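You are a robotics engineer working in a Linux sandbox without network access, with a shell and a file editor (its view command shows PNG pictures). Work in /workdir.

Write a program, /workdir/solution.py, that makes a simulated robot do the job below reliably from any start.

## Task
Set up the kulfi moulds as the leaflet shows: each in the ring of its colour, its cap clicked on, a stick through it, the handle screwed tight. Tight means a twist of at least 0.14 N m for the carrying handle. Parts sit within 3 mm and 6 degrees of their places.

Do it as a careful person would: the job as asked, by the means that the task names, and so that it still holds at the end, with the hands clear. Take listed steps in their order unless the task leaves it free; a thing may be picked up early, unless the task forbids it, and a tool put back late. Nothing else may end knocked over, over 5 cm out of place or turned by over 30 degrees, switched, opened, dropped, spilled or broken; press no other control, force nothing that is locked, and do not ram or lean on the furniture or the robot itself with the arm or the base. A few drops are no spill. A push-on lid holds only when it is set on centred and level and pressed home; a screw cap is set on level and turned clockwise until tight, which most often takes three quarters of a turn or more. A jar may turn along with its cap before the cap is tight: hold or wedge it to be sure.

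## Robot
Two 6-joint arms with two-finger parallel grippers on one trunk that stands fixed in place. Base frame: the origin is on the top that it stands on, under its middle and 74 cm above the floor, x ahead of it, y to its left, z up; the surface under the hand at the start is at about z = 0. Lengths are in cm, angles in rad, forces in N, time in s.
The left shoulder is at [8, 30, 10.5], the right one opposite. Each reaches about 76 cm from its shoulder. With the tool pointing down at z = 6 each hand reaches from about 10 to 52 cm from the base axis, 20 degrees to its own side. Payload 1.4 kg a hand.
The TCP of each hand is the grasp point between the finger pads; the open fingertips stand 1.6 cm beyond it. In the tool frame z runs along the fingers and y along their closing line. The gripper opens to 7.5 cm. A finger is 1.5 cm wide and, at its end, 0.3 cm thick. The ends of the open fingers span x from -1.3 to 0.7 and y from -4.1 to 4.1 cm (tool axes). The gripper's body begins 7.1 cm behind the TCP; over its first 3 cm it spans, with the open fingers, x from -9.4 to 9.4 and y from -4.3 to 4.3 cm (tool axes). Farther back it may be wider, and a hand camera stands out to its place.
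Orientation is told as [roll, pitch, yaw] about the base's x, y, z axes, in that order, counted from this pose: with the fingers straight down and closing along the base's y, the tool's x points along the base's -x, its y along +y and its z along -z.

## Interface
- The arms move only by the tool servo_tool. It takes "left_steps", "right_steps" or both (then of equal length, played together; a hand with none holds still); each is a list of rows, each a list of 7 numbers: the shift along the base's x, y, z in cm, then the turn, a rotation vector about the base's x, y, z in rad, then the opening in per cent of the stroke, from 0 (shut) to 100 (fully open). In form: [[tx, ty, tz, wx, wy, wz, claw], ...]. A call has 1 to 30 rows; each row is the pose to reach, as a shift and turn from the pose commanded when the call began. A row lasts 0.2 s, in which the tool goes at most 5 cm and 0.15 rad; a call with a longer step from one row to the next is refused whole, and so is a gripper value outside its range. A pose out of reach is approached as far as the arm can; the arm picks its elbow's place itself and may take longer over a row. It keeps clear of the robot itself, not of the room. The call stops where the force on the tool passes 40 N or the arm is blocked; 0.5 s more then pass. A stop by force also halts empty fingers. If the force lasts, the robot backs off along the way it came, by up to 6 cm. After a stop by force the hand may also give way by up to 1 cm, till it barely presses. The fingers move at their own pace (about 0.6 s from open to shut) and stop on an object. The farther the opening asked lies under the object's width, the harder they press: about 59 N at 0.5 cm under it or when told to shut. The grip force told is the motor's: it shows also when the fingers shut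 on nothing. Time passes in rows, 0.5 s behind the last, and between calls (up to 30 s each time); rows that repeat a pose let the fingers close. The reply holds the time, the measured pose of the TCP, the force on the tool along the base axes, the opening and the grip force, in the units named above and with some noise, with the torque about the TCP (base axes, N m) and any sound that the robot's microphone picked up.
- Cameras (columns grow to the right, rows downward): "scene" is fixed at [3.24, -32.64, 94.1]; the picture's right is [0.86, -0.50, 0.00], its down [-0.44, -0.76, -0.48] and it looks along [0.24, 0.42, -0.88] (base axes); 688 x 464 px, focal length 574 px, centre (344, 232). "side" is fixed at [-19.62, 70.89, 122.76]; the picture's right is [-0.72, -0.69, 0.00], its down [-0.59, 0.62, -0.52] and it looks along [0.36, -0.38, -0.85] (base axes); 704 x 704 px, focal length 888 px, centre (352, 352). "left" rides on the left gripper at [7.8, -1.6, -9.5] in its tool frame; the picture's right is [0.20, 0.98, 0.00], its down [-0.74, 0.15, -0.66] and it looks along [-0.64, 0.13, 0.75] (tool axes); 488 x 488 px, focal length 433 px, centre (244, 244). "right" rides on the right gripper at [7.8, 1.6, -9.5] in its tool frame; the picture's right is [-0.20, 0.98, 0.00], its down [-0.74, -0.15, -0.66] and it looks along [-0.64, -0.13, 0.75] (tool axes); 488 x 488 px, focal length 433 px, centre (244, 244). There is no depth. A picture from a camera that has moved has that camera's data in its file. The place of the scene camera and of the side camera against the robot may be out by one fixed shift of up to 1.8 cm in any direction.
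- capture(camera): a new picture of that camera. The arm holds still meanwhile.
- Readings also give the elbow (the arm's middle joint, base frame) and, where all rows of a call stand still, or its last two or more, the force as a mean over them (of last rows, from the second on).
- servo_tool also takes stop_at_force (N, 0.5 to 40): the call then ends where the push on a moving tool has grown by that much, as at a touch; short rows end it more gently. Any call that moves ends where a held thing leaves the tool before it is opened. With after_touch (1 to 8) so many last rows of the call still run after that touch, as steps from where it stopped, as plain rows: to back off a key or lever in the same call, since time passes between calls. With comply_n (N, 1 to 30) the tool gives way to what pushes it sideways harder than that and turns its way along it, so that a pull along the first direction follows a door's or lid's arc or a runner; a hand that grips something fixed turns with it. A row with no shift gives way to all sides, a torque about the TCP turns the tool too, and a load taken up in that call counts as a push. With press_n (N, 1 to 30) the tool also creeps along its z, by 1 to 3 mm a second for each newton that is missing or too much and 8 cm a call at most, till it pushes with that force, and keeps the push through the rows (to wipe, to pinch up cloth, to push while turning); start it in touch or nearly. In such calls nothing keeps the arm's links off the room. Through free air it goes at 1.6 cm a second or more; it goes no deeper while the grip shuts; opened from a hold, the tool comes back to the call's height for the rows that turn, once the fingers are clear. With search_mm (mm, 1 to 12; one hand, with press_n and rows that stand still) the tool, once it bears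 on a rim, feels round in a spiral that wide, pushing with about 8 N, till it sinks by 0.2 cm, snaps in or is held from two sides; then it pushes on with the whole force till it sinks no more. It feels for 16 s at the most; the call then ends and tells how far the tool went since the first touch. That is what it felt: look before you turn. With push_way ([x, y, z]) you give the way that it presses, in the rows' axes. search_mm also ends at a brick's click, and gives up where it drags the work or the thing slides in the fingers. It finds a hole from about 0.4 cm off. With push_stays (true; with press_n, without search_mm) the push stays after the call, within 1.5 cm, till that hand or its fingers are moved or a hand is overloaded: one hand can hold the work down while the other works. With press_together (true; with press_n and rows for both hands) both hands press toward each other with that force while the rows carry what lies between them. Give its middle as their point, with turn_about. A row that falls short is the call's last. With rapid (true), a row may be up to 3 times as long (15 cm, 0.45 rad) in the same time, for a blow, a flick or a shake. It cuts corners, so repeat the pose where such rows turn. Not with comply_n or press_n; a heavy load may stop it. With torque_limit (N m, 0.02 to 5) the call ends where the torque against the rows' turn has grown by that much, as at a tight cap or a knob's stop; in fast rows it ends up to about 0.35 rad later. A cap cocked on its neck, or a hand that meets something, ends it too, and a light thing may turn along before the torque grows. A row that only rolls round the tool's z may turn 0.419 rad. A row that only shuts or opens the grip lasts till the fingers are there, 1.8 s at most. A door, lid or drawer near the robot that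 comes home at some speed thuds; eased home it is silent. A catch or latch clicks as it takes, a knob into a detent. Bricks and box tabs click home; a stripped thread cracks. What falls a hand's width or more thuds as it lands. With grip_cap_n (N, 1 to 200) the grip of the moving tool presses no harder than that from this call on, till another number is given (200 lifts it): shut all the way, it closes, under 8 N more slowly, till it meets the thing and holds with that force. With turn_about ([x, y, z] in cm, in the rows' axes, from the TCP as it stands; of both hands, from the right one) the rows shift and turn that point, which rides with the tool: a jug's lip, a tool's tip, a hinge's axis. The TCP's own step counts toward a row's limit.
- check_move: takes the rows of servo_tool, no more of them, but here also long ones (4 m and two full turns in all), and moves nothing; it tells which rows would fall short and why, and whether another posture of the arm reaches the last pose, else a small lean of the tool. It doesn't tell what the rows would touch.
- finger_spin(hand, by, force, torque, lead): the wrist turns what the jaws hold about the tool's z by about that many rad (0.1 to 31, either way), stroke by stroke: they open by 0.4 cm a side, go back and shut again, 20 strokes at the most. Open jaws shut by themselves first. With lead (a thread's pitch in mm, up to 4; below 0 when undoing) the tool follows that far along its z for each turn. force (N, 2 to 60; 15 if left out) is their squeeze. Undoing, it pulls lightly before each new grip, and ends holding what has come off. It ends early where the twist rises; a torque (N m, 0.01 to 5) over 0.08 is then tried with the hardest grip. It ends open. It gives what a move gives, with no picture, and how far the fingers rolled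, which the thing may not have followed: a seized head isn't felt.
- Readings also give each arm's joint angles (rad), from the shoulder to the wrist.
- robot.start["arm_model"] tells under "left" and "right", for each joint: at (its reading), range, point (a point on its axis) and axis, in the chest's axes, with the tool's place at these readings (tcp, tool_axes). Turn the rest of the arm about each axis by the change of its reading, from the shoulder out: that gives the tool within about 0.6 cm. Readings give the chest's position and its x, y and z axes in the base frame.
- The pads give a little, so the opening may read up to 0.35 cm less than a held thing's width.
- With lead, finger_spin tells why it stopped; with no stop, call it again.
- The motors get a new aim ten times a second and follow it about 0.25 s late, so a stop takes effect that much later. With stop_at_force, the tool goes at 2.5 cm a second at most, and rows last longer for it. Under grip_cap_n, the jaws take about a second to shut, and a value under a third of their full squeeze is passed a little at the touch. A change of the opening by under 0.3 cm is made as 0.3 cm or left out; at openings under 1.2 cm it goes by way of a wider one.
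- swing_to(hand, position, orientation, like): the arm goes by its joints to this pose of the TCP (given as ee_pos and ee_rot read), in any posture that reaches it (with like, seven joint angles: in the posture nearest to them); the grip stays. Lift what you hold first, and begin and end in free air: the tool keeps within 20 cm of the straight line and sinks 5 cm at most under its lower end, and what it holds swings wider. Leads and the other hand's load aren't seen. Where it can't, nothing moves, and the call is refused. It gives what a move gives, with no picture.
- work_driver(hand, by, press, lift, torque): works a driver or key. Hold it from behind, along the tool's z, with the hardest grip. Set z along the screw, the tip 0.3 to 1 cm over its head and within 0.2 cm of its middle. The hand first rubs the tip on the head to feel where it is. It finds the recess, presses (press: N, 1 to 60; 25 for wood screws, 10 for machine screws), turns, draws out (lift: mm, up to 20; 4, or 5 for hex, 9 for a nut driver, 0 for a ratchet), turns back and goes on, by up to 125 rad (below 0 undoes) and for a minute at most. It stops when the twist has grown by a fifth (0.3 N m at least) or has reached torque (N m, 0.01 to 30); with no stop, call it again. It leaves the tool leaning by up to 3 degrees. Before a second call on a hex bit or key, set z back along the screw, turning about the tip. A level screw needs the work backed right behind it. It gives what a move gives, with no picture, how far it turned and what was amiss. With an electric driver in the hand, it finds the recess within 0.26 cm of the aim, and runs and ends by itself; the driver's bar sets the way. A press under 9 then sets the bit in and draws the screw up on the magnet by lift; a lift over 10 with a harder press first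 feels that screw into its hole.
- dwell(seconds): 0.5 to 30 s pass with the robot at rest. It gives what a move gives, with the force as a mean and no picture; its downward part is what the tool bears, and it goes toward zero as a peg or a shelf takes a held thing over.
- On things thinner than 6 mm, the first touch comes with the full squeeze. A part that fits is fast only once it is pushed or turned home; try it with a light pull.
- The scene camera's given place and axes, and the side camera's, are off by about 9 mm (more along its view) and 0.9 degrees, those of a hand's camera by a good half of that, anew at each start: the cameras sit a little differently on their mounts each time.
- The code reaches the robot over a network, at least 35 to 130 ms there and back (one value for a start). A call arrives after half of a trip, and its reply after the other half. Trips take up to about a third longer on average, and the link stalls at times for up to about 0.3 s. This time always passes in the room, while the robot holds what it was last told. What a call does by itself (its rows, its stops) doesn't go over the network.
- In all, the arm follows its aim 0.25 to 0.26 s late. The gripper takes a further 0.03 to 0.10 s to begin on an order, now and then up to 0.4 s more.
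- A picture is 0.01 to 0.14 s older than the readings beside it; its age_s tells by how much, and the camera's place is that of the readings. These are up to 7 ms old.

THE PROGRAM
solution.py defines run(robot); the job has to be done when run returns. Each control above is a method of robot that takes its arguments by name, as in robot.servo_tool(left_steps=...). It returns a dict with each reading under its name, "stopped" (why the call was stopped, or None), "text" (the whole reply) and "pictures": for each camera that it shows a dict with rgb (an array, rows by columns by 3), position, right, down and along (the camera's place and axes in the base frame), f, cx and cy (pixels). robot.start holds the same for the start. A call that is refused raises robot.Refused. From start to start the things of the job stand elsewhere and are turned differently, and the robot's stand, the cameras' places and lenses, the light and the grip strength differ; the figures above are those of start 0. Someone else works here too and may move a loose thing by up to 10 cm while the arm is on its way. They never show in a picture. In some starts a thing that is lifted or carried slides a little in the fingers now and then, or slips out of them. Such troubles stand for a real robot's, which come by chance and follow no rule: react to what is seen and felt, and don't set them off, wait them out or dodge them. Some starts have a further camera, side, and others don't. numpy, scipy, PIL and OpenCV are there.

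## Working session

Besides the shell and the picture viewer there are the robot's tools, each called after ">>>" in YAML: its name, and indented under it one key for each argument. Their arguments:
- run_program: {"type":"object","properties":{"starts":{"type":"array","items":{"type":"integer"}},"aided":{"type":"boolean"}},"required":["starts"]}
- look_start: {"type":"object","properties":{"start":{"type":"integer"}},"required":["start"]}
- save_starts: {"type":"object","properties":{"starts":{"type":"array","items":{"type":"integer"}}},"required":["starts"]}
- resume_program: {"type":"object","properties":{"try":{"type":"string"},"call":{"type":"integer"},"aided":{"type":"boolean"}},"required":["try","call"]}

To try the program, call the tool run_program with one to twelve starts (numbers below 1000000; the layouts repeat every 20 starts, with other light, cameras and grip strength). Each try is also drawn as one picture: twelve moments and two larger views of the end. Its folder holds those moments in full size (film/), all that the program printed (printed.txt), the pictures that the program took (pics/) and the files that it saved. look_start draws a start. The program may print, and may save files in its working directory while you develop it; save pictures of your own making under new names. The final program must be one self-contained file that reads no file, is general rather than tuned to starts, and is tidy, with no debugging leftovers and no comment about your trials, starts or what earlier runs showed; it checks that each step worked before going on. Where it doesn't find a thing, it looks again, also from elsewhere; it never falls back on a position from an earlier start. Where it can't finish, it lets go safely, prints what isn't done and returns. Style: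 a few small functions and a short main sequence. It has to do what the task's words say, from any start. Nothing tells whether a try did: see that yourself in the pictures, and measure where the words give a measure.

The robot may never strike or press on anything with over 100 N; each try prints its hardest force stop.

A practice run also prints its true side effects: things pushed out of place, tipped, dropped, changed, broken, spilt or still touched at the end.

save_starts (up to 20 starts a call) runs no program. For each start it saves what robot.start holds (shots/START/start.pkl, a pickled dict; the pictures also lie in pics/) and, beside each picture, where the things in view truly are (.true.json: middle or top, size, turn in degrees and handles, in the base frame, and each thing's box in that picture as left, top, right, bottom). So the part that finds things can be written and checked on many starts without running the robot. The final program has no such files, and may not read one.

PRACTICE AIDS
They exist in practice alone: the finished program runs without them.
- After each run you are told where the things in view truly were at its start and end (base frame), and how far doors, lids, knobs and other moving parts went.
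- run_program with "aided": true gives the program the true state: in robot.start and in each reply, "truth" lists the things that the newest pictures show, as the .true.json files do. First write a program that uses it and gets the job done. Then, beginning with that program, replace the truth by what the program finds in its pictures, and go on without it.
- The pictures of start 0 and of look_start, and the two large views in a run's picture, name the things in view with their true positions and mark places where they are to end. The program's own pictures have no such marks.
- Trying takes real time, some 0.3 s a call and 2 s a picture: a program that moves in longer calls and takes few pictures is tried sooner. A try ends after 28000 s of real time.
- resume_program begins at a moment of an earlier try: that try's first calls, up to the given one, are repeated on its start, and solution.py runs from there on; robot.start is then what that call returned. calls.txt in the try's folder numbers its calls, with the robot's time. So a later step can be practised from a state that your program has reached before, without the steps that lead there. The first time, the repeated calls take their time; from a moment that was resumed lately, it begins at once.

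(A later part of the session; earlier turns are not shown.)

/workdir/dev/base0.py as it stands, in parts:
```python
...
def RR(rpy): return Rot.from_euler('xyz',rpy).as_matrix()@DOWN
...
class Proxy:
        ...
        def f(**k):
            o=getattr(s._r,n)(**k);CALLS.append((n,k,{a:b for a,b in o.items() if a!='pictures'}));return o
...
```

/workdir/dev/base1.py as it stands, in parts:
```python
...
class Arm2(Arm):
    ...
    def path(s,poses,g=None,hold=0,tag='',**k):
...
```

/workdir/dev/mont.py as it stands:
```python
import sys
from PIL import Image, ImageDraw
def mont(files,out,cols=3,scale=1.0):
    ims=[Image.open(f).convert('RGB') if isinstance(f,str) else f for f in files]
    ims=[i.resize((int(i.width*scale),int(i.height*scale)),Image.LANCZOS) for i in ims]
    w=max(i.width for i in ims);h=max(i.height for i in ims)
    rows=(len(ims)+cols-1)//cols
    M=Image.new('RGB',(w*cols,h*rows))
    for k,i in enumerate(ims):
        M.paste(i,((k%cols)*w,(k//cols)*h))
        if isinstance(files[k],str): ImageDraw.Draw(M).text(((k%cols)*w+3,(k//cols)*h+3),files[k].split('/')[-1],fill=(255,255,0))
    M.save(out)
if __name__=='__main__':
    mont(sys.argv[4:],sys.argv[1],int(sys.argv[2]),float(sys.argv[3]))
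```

```bash
cd /workdir; cat > /tmp/d.py <<'E'
import sys;sys.path.insert(0,'dev')
from vis0 import *
from mont import *
L=pickle.load(open('runs/006_start0/log.pkl','rb'))
ims=[Image.fromarray(L[10]['pic']['rgb']).crop((130,80,330,280)).resize((700,700),Image.BICUBIC),Image.fromarray(L[14]['pic']['rgb']).crop((130,60,370,300)).resize((700,700),Image.BICUBIC)]
L2=pickle.load(open('runs/003_start0/log.pkl','rb'))
ims+=[Image.fromarray(L2[29]['pic']['rgb']).crop((300,100,440,240)).resize((700,700),Image.BICUBIC),Image.fromarray(L2[36]['pic']['rgb']).crop((220,230,480,488)).point(lambda v:min(255,int(255*(v/255)**.55))).resize((700,700),Image.BICUBIC)]
mont(ims,'v/m.png',2,1)
E
python3 /tmp/d.py
```

```text
(no output)
```

View /workdir/v/m.png

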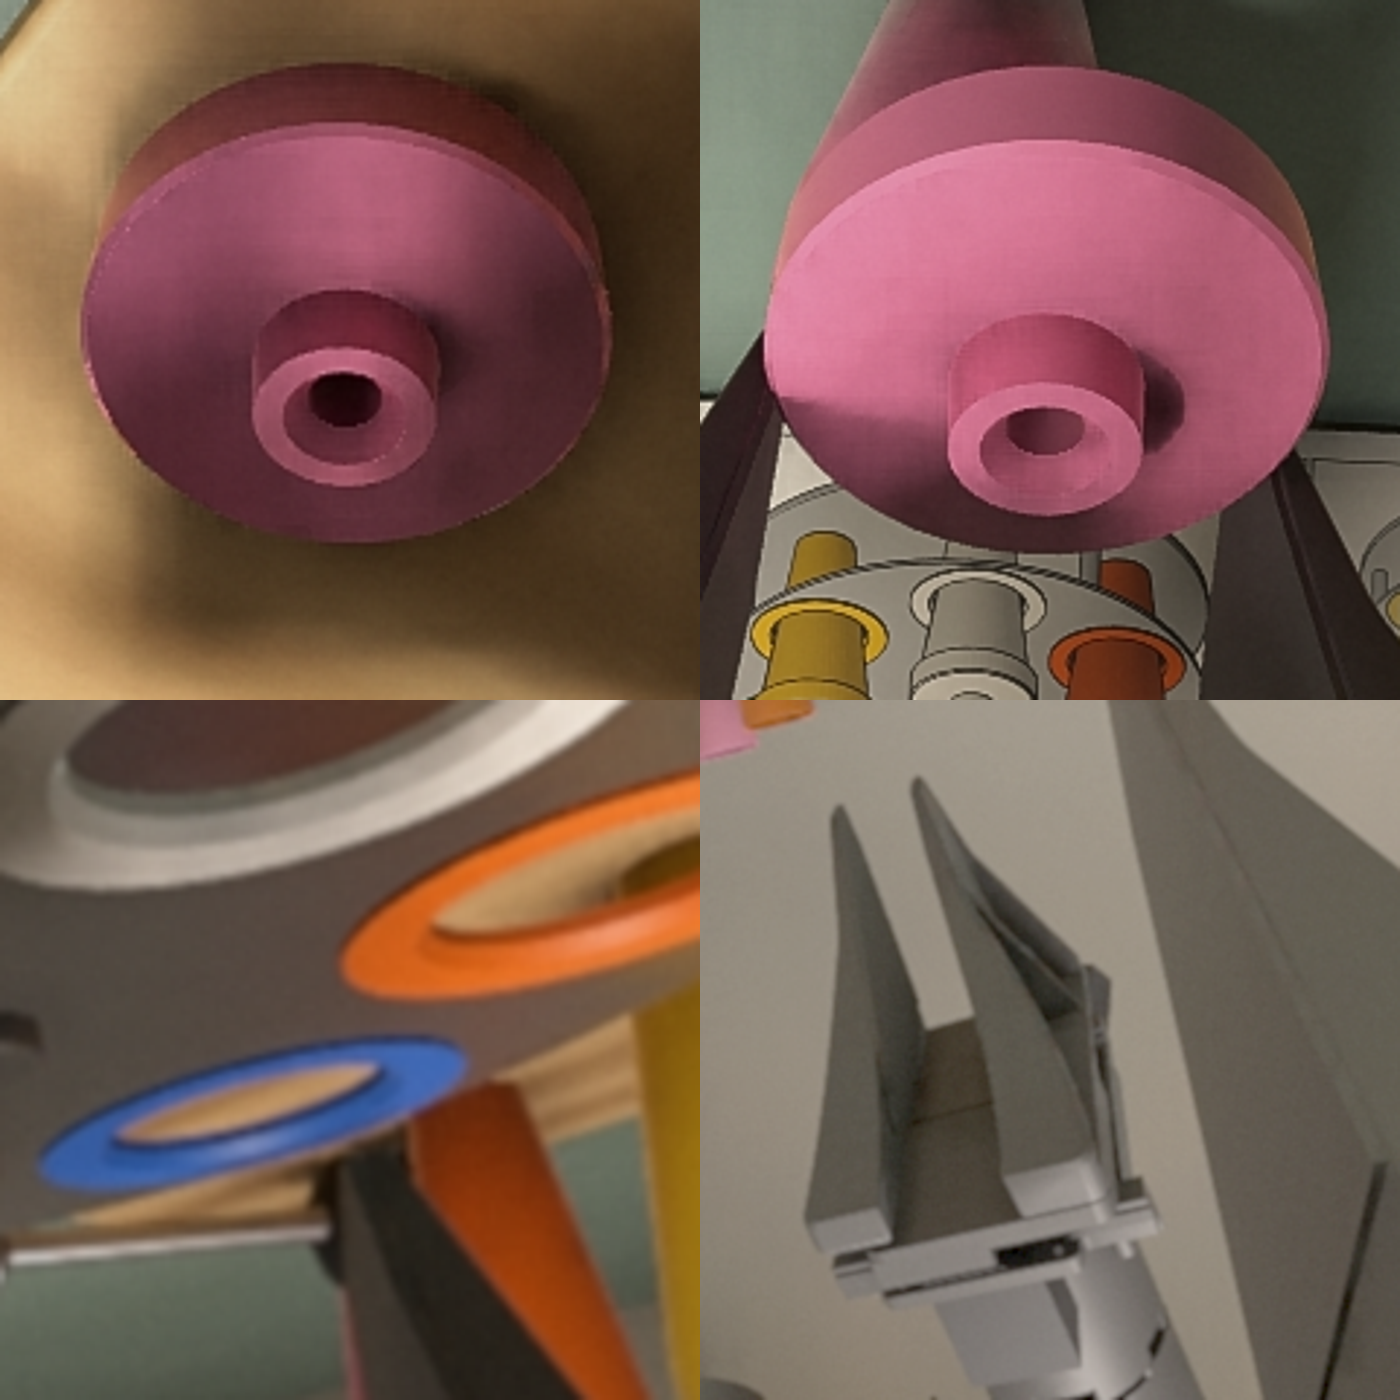

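```bash
cd /workdir; cat > /tmp/d.py <<'E'
import sys;sys.path.insert(0,'dev')
from vis0 import *
from mont import *
L=pickle.load(open('runs/003_start0/log.pkl','rb'))
ims=[]
for i in(0,2,4):
    im=Image.fromarray(L[i]['pic']['rgb']).point(lambda v:min(255,int(255*(v/255)**.5))).crop((0,140,488,488)).resize((976,696),Image.BICUBIC)
    d=ImageDraw.Draw(im)
    for x in range(0,488,40): d.line([(2*x,0),(2*x,696)],fill=(0,255,255));d.text((2*x+2,2),str(x),fill=(0,0,255))
    for y in range(160,488,40): d.line([(0,2*y-280),(976,2*y-280)],fill=(0,255,255));d.text((2,2*y-280),str(y),fill=(0,0,255))
    ims.append(im)
mont(ims[:2],'v/m.png',1,1)
E
python3 /tmp/d.py
```

```text
(no output)
```

View /workdir/v/m.png

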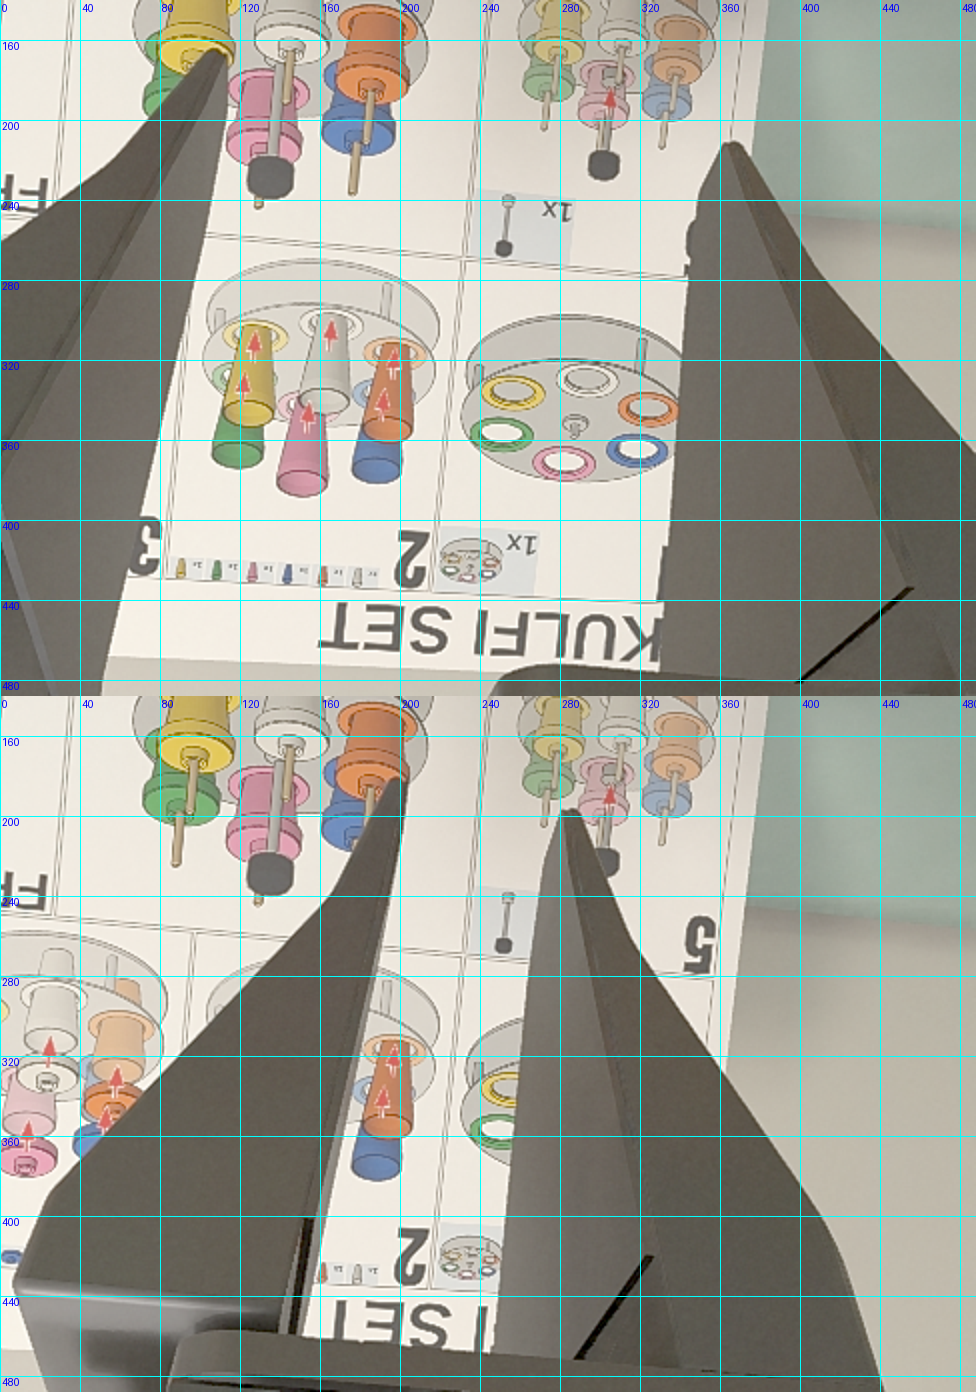

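```bash
cd /workdir; cat > dev/vis1.py <<'E'
import numpy as np,cv2,pickle,copy
from scipy.spatial.transform import Rotation as Rot
np.set_printoptions(precision=3,suppress=True,linewidth=160)
UP=np.array([0,0,1.])
def rot(v): return cv2.Rodrigues(np.asarray(v,float))[0]
def unit(v): return v/np.linalg.norm(v,axis=-1,keepdims=True)
class View:
    def __init__(s,pic):
        s.p=np.array(pic['position'],float);s.R=Rot.from_matrix(np.array([pic['right'],pic['down'],pic['along']]).T).as_matrix()
        s.f=pic['f'];s.c=np.array([pic['cx'],pic['cy']])-0.5;s.rgb=pic['rgb']
        s.im=cv2.GaussianBlur(np.sqrt(pic['rgb'].astype(np.float32)+4)*16,(0,0),.9)
        s.free=np.ones(s.rgb.shape[:2],np.float32)
    def px(s,P):
        q=(np.asarray(P)-s.p)@s.R;return s.c+s.f*q[...,:2]/np.maximum(q[...,2:],.5)
    def ray(s,uv): return unit(s.R@np.r_[(np.array(uv)-s.c)/s.f,1])
    def onz(s,uv,z):
        d=s.ray(uv);return s.p+d*(z-s.p[2])/d[2]
def sample(im,uv):
    sh=uv.shape[:-1];m=uv.reshape(-1,sh[-1],2).astype(np.float32)
    return cv2.remap(im,m,None,cv2.INTER_LINEAR).reshape(sh+im.shape[2:])
def find_edges(v,P,T,reach):
    uv=v.px(P);t=unit(v.px(P+.01*T)-uv+1e-12);n=t[:,::-1]*[1,-1]
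    s=np.arange(-reach-1.5,reach+1.6,.5)
    line=uv[:,None]+n[:,None]*s[:,None]
    pr=sum(sample(v.im,line+k*t[:,None]) for k in(-1.5,0,1.5))/3
    g=np.linalg.norm(pr[:,4:]-pr[:,:-4],axis=2);s=s[2:-2]
    peak=(g[:,1:-1]>=g[:,:-2])&(g[:,1:-1]>g[:,2:])
    k=(peak*np.sqrt(g[:,1:-1])*np.exp(-.7*(s[1:-1]/reach)**2)).argmax(1)+1;i=np.arange(len(k))
    a,b,c=g[i,k-1],g[i,k],g[i,k+1]
    off=s[k]+.25*(a-c)/np.minimum(a-2*b+c,-1e-3)
    seen=sample(v.free,line[:,[0,line.shape[1]//2,-1]]).min(1)>.9
    w=b**2/(b**2+36)*peak[i,k-1]*seen
    return uv+n*np.clip(off,-reach,reach)[:,None],n,w,seen
class Solid:
    def __init__(s,profile,circles,walls,gap=.35):
        s.r,s.h=np.array(profile,float).T;s.circles=circles;s.walls=walls;s.gap=gap
    def hides(s,P,eye):
        t=np.linspace(0,1,24)**1.5*(s.h[-1]+2*s.r.max())+.12
        Q=P[:,None]+unit(eye-P)[:,None]*t[:,None]
        return ((np.hypot(Q[...,0],Q[...,1])<np.interp(Q[...,2],s.h,s.r)-.03)&(Q[...,2]>.02)&(Q[...,2]<s.h[-1]-.02)).any(1)
    def outline(s,eye):
        P,T=[],[]
        for r,h in s.circles:
            a=np.linspace(0,2*np.pi,14+int(r*12),endpoint=False)
            P.append(np.c_[r*np.cos(a),r*np.sin(a),h+0*a]);T.append(np.c_[-np.sin(a),np.cos(a),0*a])
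        for i in s.walls:
            k=(s.r[i+1]-s.r[i])/(s.h[i+1]-s.h[i]);c=(s.r[i]+k*(eye[2]-s.h[i]))/np.hypot(*eye[:2])
            if abs(c)<1:
                n=max(3,int((s.h[i+1]-s.h[i])/s.gap));h=np.linspace(s.h[i],s.h[i+1],n+2)[1:-1];r=s.r[i]+k*(h-s.h[i])
                for a in np.arctan2(eye[1],eye[0])+np.array([-1,1])*np.arccos(c):
                    P.append(np.c_[r*np.cos(a),r*np.sin(a),h]);T.append(np.tile([k*np.cos(a),k*np.sin(a),1],(n,1)))
        P,T=np.concatenate(P),np.concatenate(T);s.keep=~s.hides(P,eye)
        return P,T
def gn(res,x,w,prior,steps=3,scale=1.):
    for _ in range(steps):
        r=res(x);J=np.array([(res(x+1e-4*e)-r)/1e-4 for e in np.eye(len(x))]).T
        W=w/(1+(r/scale)**2)/.5**2;H=J.T@(J*W[:,None])+np.diag(1/prior[1]**2)
        x=x-np.linalg.solve(H,J.T@(W*r)+(x-prior[0])/prior[1]**2)
    return x,r,H
def draw(v,P,col=(255,0,0),im=None,k=2):
    im=cv2.resize(v.rgb,None,fx=k,fy=k,interpolation=cv2.INTER_CUBIC) if im is None else im
    for u in (v.px(P)+.5)*k-.5: cv2.circle(im,tuple(np.round(u).astype(int).tolist()),1,col,-1)
    return im
E
cat > dev/fing.py <<'E'
import sys;sys.path.insert(0,'dev')
from vis1 import *
from base0 import RR
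import glob
from mont import *
def mount(side):
    s=1 if side=='left' else -1
    al=unit(np.array([-.643,.133*s,.754]));r=unit(np.array([.2025*s,.979,0]));r=unit(r-al*(r@al))
    return np.array([7.8,-1.6*s,-9.5]),np.array([r,np.cross(al,r),al]).T
def toolview(pic,side,x=np.zeros(6)):
    v=View(pic);p,R=mount(side);v.p=p+x[:3];v.R=rot(x[3:])@R;return v
L=pickle.load(open('runs/003_start0/log.pkl','rb'))
v=toolview(L[0]['pic'],'left')
def tri(a,b,sg):
    d1,d2=v.ray(a),v.ray(b);o1=v.p-[0,sg*3.755,0];o2=v.p-[0,sg*1.145,0]
    t=np.linalg.lstsq(np.c_[d1,-d2],o2-o1,rcond=None)[0];return (o1+d1*t[0]+o2+d2*t[1])/2
if __name__=='__main__':
  for n,a,b,sg in[('tip in',(363,211),(281,196.5),1),('tip out',(370,212),(289,198),1),('knee',(408,275),(316,263),1),('far knee',(350,238),(272,222),1),('slot',(456,434),(326,420),1),('farbottom',(330,470),(246,458),1),('Ltipin',(113,166),(202,182),-1),('Ltipout',(105,165),(195,180),-1),('Lknee',(55,222),(165,240),-1)]: print(n,tri(a,b,sg))
  for uv in[(25,388),(8,432),(410,400),(425,430)]:
    d=v.ray(uv);print(uv,v.p+d*(.8-v.p[0])/d[0])
E
python3 dev/fing.py
```

```text
tip in [ 0.717 -0.133  1.211]
tip out [0.659 0.14  1.3  ]
knee [ 0.471  0.731 -1.192]
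far knee [-0.303 -0.166  1.164]
slot [ 0.6    0.29  -5.638]
farbottom [-5.117 -0.006 -4.071]
Ltipin [ 0.596 -0.229  1.464]
Ltipout [ 0.634 -0.443  1.416]
Lknee [ 0.641 -0.942 -1.412]
(25, 388) [ 0.8   -3.789 -5.724]
(8, 432) [ 0.8   -3.769 -6.45 ]
(410, 400) [ 0.8    3.151 -5.153]
(425, 430) [ 0.8    3.267 -5.735]
```

```bash
cd /workdir; cat > dev/fing2.py <<'E'
import sys;sys.path.insert(0,'dev')
from fing import *
from scipy.optimize import least_squares
def model(g,w,eye):
    xn,zt,yt,yk,zk,yb,xf,zf,xr,y0=g
    segs=[((xn,y0,zt),(xn,yt,zt),2),((xn,yt,zt),(xn,yk,zk),8),((xn,yk,zk),(xn,yb,-5),12),((xn,y0,zt),(xf,y0,zf),4),((xf,y0,zf),(xr,y0,-4),16)]
    P,T=[],[]
    for sg in(1,-1):
        for j,(a,b,n) in enumerate(segs):
            if j>2 and sg*eye[1]>w/2-.8: continue
            a=(np.array(a)+[0,w/2,0])*[1,sg,1];b=(np.array(b)+[0,w/2,0])*[1,sg,1]
            t=np.linspace(0,1,n+2)[1:-1,None];P.append(a+(b-a)*t);T.append(np.tile(unit(b-a),(n,1)))
    return np.concatenate(P),np.concatenate(T)
g=np.array([.7,1.45,.25,.8,-1.2,3.1,-.3,1.3,-5.1,0])
G=[]
for s in range(20):
    if s==10: continue
    st=pickle.load(open(f'shots/{s}/start.pkl','rb'))
    for side in('left','right'):
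        pics=[(st['pictures'][side],7.51)]
        if s==0: pics+=[(L[i]['pic'],L[i]['read'][side+'_grip_width']) for i in((1,2,5,13) if side=='left' else (21,22,23,34))]
        G.append(dict(s=s,side=side,pics=pics,x=np.zeros(6)))
for a in G:
    a['v']=[toolview(p,a['side']) for p,w in a['pics']]
    v=a['v'][0];p0=v.p.copy();P,T=model(g,7.51,p0)
    lum=cv2.GaussianBlur(np.log(v.rgb.max(2)+12.).astype(np.float32),(0,0),1.5)
    best=(-9,)
    for dx in np.arange(-1.5,1.6,.15):
      for dy in np.arange(-1.5,1.6,.15):
        for dz in np.arange(-1.2,1.3,.3):
          v.p=p0+[dx,dy,dz];uv=v.px(P);t=unit(v.px(P+.01*T)-uv);n=t[:,::-1]*[1,-1];n[len(n)//2:]*=-1;n[(np.arange(len(n))%42)>=22]*=-1
          ok=(uv>5).all(1)&(uv<482).all(1)
          sc=(np.tanh((sample(lum,uv+4*n)-sample(lum,uv-4*n))*2)*ok).sum()/len(ok)
          if abs(sc)>best[0]: best=(abs(sc),dx,dy,dz,sc)
    a['x'][:3]=best[1:4];a['sc']=best[4]
def setv(v,side,x): p,R=mount(side);v.p=p+x[:3];v.R=rot(x[3:])@R
sig=np.array([.5,.5,.5,.009,.009,.009])
for reach in(6,4,3,2,2):
    for a in G:
        a['E']=[]
        for v,(p,w) in zip(a['v'],a['pics']):
            setv(v,a['side'],a['x']);a['E'].append(find_edges(v,*model(g,w,mount(a['side'])[0]),reach))
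    def res1(a,x,g):
        out=[]
        for v,(p,w),(e,n,wt,seen) in zip(a['v'],a['pics'],a['E']):
            setv(v,a['side'],x);out.append(((v.px(model(g,w,mount(a['side'])[0])[0])-e)*n).sum(1)*np.sqrt(wt)/.5)
        return np.concatenate(out+[x/sig])
    for it in range(3):
        N=10+6*len(G);H=np.zeros((N,N));b=np.zeros(N)
        for k,a in enumerate(G):
            z=np.r_[g,a['x']];f=lambda z:res1(a,z[10:],z[:10]);r=f(z);J=np.array([(f(z+1e-4*e)-r)/1e-4 for e in np.eye(16)]).T
            W=1/(1+(r/2)**2);W[-6:]=1;ix=np.r_[0:10,10+6*k:16+6*k];H[np.ix_(ix,ix)]+=J.T@(J*W[:,None]);b[ix]+=J.T@(W*r)
        d=-np.linalg.solve(H+np.eye(N)*.5,b);g=g+d[:10]
        for k,a in enumerate(G): a['x']=a['x']+d[10+6*k:16+6*k]
    print(g)
print('sd',np.sqrt(np.diag(np.linalg.inv(H)))[:16])
for a in G[:14]: print(a['s'],a['side'],round(a['sc'],2),a['x'][:3],np.degrees(a['x'][3:]),np.median(abs(res1(a,a['x'],g))).round(2))
X=np.array([a['x'] for a in G]);print('std',X.std(0),'sc',np.sort([abs(a['sc']) for a in G])[:5],np.sort([np.median(abs(res1(a,a['x'],g))) for a in G])[-5:])
E
python3 dev/fing2.py
```

```text
[ 0.661  2.091  0.299  0.813 -0.897  3.219 -0.618  2.341 -5.345  0.062]
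[ 0.667  1.713  0.297  0.818 -1.373  2.873 -0.691  1.978 -4.955  0.075]
[ 0.677  1.705  0.296  0.816 -1.392  2.763 -0.698  1.971 -4.948  0.081]
[ 0.679  1.62   0.291  0.809 -1.454  2.65  -0.697  1.871 -4.869  0.078]
[ 0.685  1.623  0.292  0.805 -1.431  2.577 -0.697  1.865 -4.863  0.08 ]
sd [0.082 0.082 0.004 0.004 0.082 0.043 0.082 0.083 0.101 0.003 0.082 0.014 0.082 0.001 0.002 0.001]
0 left 0.57 [-0.155  0.212  0.123] [ 0.56   0.789 -0.327] 0.74
0 right 0.61 [ 0.757 -0.134 -0.181] [-0.713  1.479  0.219] 0.6
1 left 0.54 [-0.045 -0.179 -0.027] [ 0.438  0.595 -0.08 ] 0.31
1 right 0.63 [-0.455  0.764  0.172] [-0.354  0.389  0.344] 0.41
2 left 0.62 [-0.907 -0.381  0.424] [ 0.08   1.172 -0.466] 0.51
2 right 0.62 [ 0.065 -0.444  0.803] [-0.059  0.956 -0.075] 0.31
3 left 0.57 [0.515 0.446 0.064] [ 0.117  0.662 -0.944] 0.49
3 right 0.5 [-0.481 -0.607  0.444] [-0.636  0.443 -0.564] 0.52
4 left 0.54 [ 0.297  0.512 -0.033] [ 0.153  0.271 -0.187] 0.37
4 right 0.63 [ 0.048  0.282 -0.9  ] [-0.203  0.243  0.557] 0.37
5 left 0.56 [-0.303 -0.046  1.037] [ 0.17   0.447 -0.315] 0.37
5 right 0.57 [-0.643 -0.088  0.196] [-0.576  0.556  0.323] 0.49
6 left 0.6 [-0.249  0.158  0.322] [ 0.469  1.243 -0.23 ] 0.36
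6 right 0.62 [-0.447 -0.298  0.135] [-0.776  0.665  0.237] 0.42
std [0.504 0.336 0.488 0.01  0.007 0.007] sc [0.502 0.525 0.529 0.531 0.535] [0.527 0.559 0.603 0.699 0.739]
```

```bash
cd /workdir; ls; ls dev runs; wc -l dev/*.py; cat dev/base0.py; cat dev/base1.py
```

```text
dev
pics
runs
shots
solution.py
start0
v
dev:
base0.py
base1.py
cal1.py
e1.py
e2.py
e3.py
fing.py
fing2.py
kin0.py
lag.py
lm.py
mont.py
vis0.py
vis1.py

runs:
002_start0
003_start0
004_start0
004_start2
004_start3
005_start0
005_start2
006_start0
   80 dev/base0.py
   41 dev/base1.py
   51 dev/cal1.py
   32 dev/e1.py
   27 dev/e2.py
   21 dev/e3.py
   20 dev/fing.py
   58 dev/fing2.py
   26 dev/kin0.py
   11 dev/lag.py
    7 dev/lm.py
   14 dev/mont.py
   36 dev/vis0.py
   63 dev/vis1.py
  487 total
import numpy as np, pickle, time, os, cv2
from scipy.spatial.transform import Rotation as Rot
np.set_printoptions(precision=3,suppress=True,linewidth=160)
DOWN=np.diag([-1.,1,-1])
def RR(rpy): return Rot.from_euler('xyz',rpy).as_matrix()@DOWN
def Rz(a): return Rot.from_rotvec([0,0,a]).as_matrix()
def Ry(a): return Rot.from_rotvec([0,a,0]).as_matrix()
def ori(head,tilt): return Rz(head)@Ry(-tilt)@DOWN
BASE={'left':np.array([6.,30,10.5]),'right':np.array([6.,-30,10.5])}
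LO=np.array([-2.58,-1.53,0.035,-1.535,-1.535,-2.059]);HI=np.array([2.58,2.059,3.054,1.535,1.535,2.059])
def ik(side,p,R):
    """own convention: azimuth, shoulder, elbow, wrist pitch, wrist yaw, roll"""
    x,z=R[:,0],R[:,2]
    w=p-16.63*z-4.4*x-BASE[side]
    az=np.arctan2(w[1],w[0]);e=np.array([np.cos(az),np.sin(az),0]);n=np.array([-e[1],e[0],0])
    pit=np.arctan2(-z[2],z@e);yaw=np.arcsin(z@n)
    r=np.hypot(w[0],w[1])-2-7.4*np.cos(pit);h=w[2]+7.4*np.sin(pit)
    d=np.hypot(r,h);a,b=26.4,np.hypot(24.5,6)
    c=(a*a+d*d-b*b)/(2*a*d)
    if abs(c)>1: return None
    q2=np.arctan2(r,h)-np.arccos(c)
    fore=np.arctan2(-(h-a*np.cos(q2)),r-a*np.sin(q2))+np.arctan2(6,24.5)
    up=np.sin(pit)*e+np.cos(pit)*np.array([0,0,1.])
    roll=np.arctan2(np.cross(-up,x)@z,-up@x)
    return np.array([az,q2,fore-q2+np.pi/2,pit-fore,yaw,roll])
def margin(side,p,R):
    q=ik(side,np.array(p,float),R)
    return -9 if q is None else min((q-LO).min(),(HI-q).min())
LOG=[]
class Arm:
    def __init__(s,robot,side):
        s.r=robot;s.side=side;s.g=100;s.note(robot.start)
    def note(s,o):
        s.o=o;s.p=np.array(o[s.side+'_ee_pos']);s.R=RR(o[s.side+'_ee_rot']);s.q=o[s.side+'_joint angles']
        s.F=np.array(o[s.side+'_force']);s.T=np.array(o[s.side+'_wrist_torque']);s.w=o[s.side+'_grip_width']
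    def rows(s,rows,tag='',**k):
        t=time.time()
        o=s.r.servo_tool(**{s.side+'_steps':[[float(v) for v in r] for r in rows]},**k);s.note(o)
        extra=[l for l in o['text'].split('\n') if not l.startswith(('left_','right_','chest','time_s','left joints','right joints'))]
        print(f"{o['time_s']:.1f} {s.side} {tag} p",s.p,'F',s.F,'T',s.T,'w',s.w,o[s.side+'_finger_force'],o['stopped'] or '',extra or '',f'({time.time()-t:.1f}s)')
        return o
    def go(s,p=None,R=None,g=None,step=3,hold=1,**k):
        p=s.p if p is None else np.array(p,float);R=s.R if R is None else R;g=s.g if g is None else g;s.g=g
        d=p-s.p;w=Rot.from_matrix(R@s.R.T).as_rotvec()
        n=int(max(1,np.ceil(np.linalg.norm(d)/step),np.ceil(np.linalg.norm(w)/.14)))
        m=min(margin(s.side,s.p+d*t,Rot.from_rotvec(w*t).as_matrix()@s.R) for t in np.linspace(0,1,n+1)[1:])
        if m<0.0: print('!!! unreachable',p,m);return None
        rows=[[*(d*(i+1)/n),*(w*(i+1)/n),g] for i in range(n)]
        o=s.rows(rows+[rows[-1]]*hold,**k)
        print('      err',s.p-p,np.degrees(Rot.from_matrix(s.R@R.T).as_rotvec()))
        return o
    def shift(s,d,n=1,hold=0,g=None,**k):
        s.g=s.g if g is None else g
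        rows=[[*(np.array(d)*(i+1)/n),0,0,0,s.g] for i in range(n)]
        return s.rows(rows+[rows[-1]]*hold,tag=f'shift{d}',**k)
    def snap(s,cam=None,tag=''):
        t=time.time();cam=cam or s.side
        o=s.r.capture(camera=cam)
        LOG.append(dict(cam=cam,tag=tag,pic=o['pictures'][cam],read={k:v for k,v in s.o.items() if k not in('pictures','truth')},truth=o.get('truth')))
        print('   snap',len(LOG)-1,cam,tag,f'({time.time()-t:.1f}s)')
        return o['pictures'][cam]
def save(): pickle.dump(LOG,open('log.pkl','wb'))
def fkq(side,q):
    az,q2,q3,q4,q5,q6=q
    fore=q2+q3-np.pi/2;pit=fore+q4
    A=Rz(az);B=A@Ry(pit)
    w=BASE[side]+A@([2,0,0]+Ry(q2)@[0,0,26.4]+Ry(fore)@[24.5,0,6])+B@[7.4,0,0]
    R=B@Rz(q5)@Ry(np.pi/2)@Rz(q6)
    return w+R@[4.4,0,16.63],R
def readq(o,side):
    q=np.array(o[side+'_joint angles']);s=-1 if side=='left' else 1
    return np.array([s*q[0],q[1],q[3],q[4],-s*(q[5]-np.pi/2),s*q[6]])
CALLS=[]
class Proxy:
    def __init__(s,r): s._r=r;s.start=r.start;s.Refused=r.Refused;CALLS.append(('start',{},{k:v for k,v in r.start.items() if k!='pictures'}))
    def __getattr__(s,n):
        def f(**k):
            o=getattr(s._r,n)(**k);CALLS.append((n,k,{a:b for a,b in o.items() if a!='pictures'}));return o
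        return f
def save(): pickle.dump(LOG,open('log.pkl','wb'));pickle.dump(CALLS,open('calls.pkl','wb'))
FRIC=np.array([5,10,14,16,11,10])*1e-3
D=np.radians
OFF0={'left':D([-1.803,-1.236,1.414,-1.545,2.09,1.643]),'right':D([-1.087,0.597,0.882,1.853,0.636,3.266])}
class Arm2(Arm):
    def __init__(s,robot,side,off=None):
        s.off=OFF0[side] if off is None else off;s.lag=np.zeros(6);Arm.__init__(s,robot,side)
    def note(s,o):
        Arm.note(s,o);s.q=ik(s.side,s.p,s.R);s.p,s.R=fkq(s.side,s.q+s.off)
    def path(s,poses,g=None,hold=0,tag='',**k):
        s.g=s.g if g is None else g
        q,lag=s.q,s.lag;p0,R0=fkq(s.side,q+lag);rows=[];pp,Rp=p0,R0
        for p,R in poses:
            qn=ik(s.side,p,R)
            if qn is None or min((qn-s.off-LO).min(),(HI-qn+s.off).min())<0: print('!!! unreachable',p,qn);raise RuntimeError
            qn=qn-s.off;lag=np.clip(lag+6*(qn-q),-FRIC,FRIC);q=qn
            pc,Rc=fkq(s.side,q+lag);w=Rot.from_matrix(Rc@Rp.T).as_rotvec()
            n=int(max(np.linalg.norm(pc-pp)/4.9,np.linalg.norm(w)/.147))+1
            for i in range(1,n+1):
                rows.append([*(pp+(pc-pp)*i/n-p0),*Rot.from_matrix(Rot.from_rotvec(w*i/n).as_matrix()@Rp@R0.T).as_rotvec(),s.g])
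            pp,Rp=pc,Rc
        o=s.rows(rows+[rows[-1]]*hold,tag=tag,**k)
        s.lag=np.clip(q+lag-s.q,-1.3*FRIC,1.3*FRIC)*.5+.5*lag
        print('      err',(s.p-poses[-1][0]).round(2),np.degrees(Rot.from_matrix(s.R@poses[-1][1].T).as_rotvec()).round(1))
        return o
    def go(s,p=None,R=None,step=4,**k):
        p=s.p if p is None else np.array(p,float);R=s.R if R is None else R
        d=p-s.p;w=Rot.from_matrix(R@s.R.T).as_rotvec()
        n=int(max(np.linalg.norm(d)/step,np.linalg.norm(w)/.12))+1
        return s.path([(s.p+d*t,Rot.from_rotvec(w*t).as_matrix()@s.R) for t in np.arange(1,n+1)/n],**k)
    def fine(s,p,R,tol=.08,n=4):
        for i in range(n):
            if np.linalg.norm(s.p-p)<tol: break
            s.go(p,R,tag='fine')
    def grip(s,g,**k):
        s.g=g;return s.rows([[0,0,0,0,0,0,g]],tag='grip',**k)
def tr(o,names):
    for t in o.get('truth') or []:
        if any(n in t['name'] for n in names): print('      TRUTH',t['name'],t['centre'],t['tilt'],t['foot_top_z'])
def truth(robot,names,cam='scene'): tr(robot.capture(camera=cam),names)
def ring(k): return np.array([33+7*np.cos(D(30+60*k)),21+7*np.sin(D(30+60*k)),0])
Z=np.array([0,0,1.])
```

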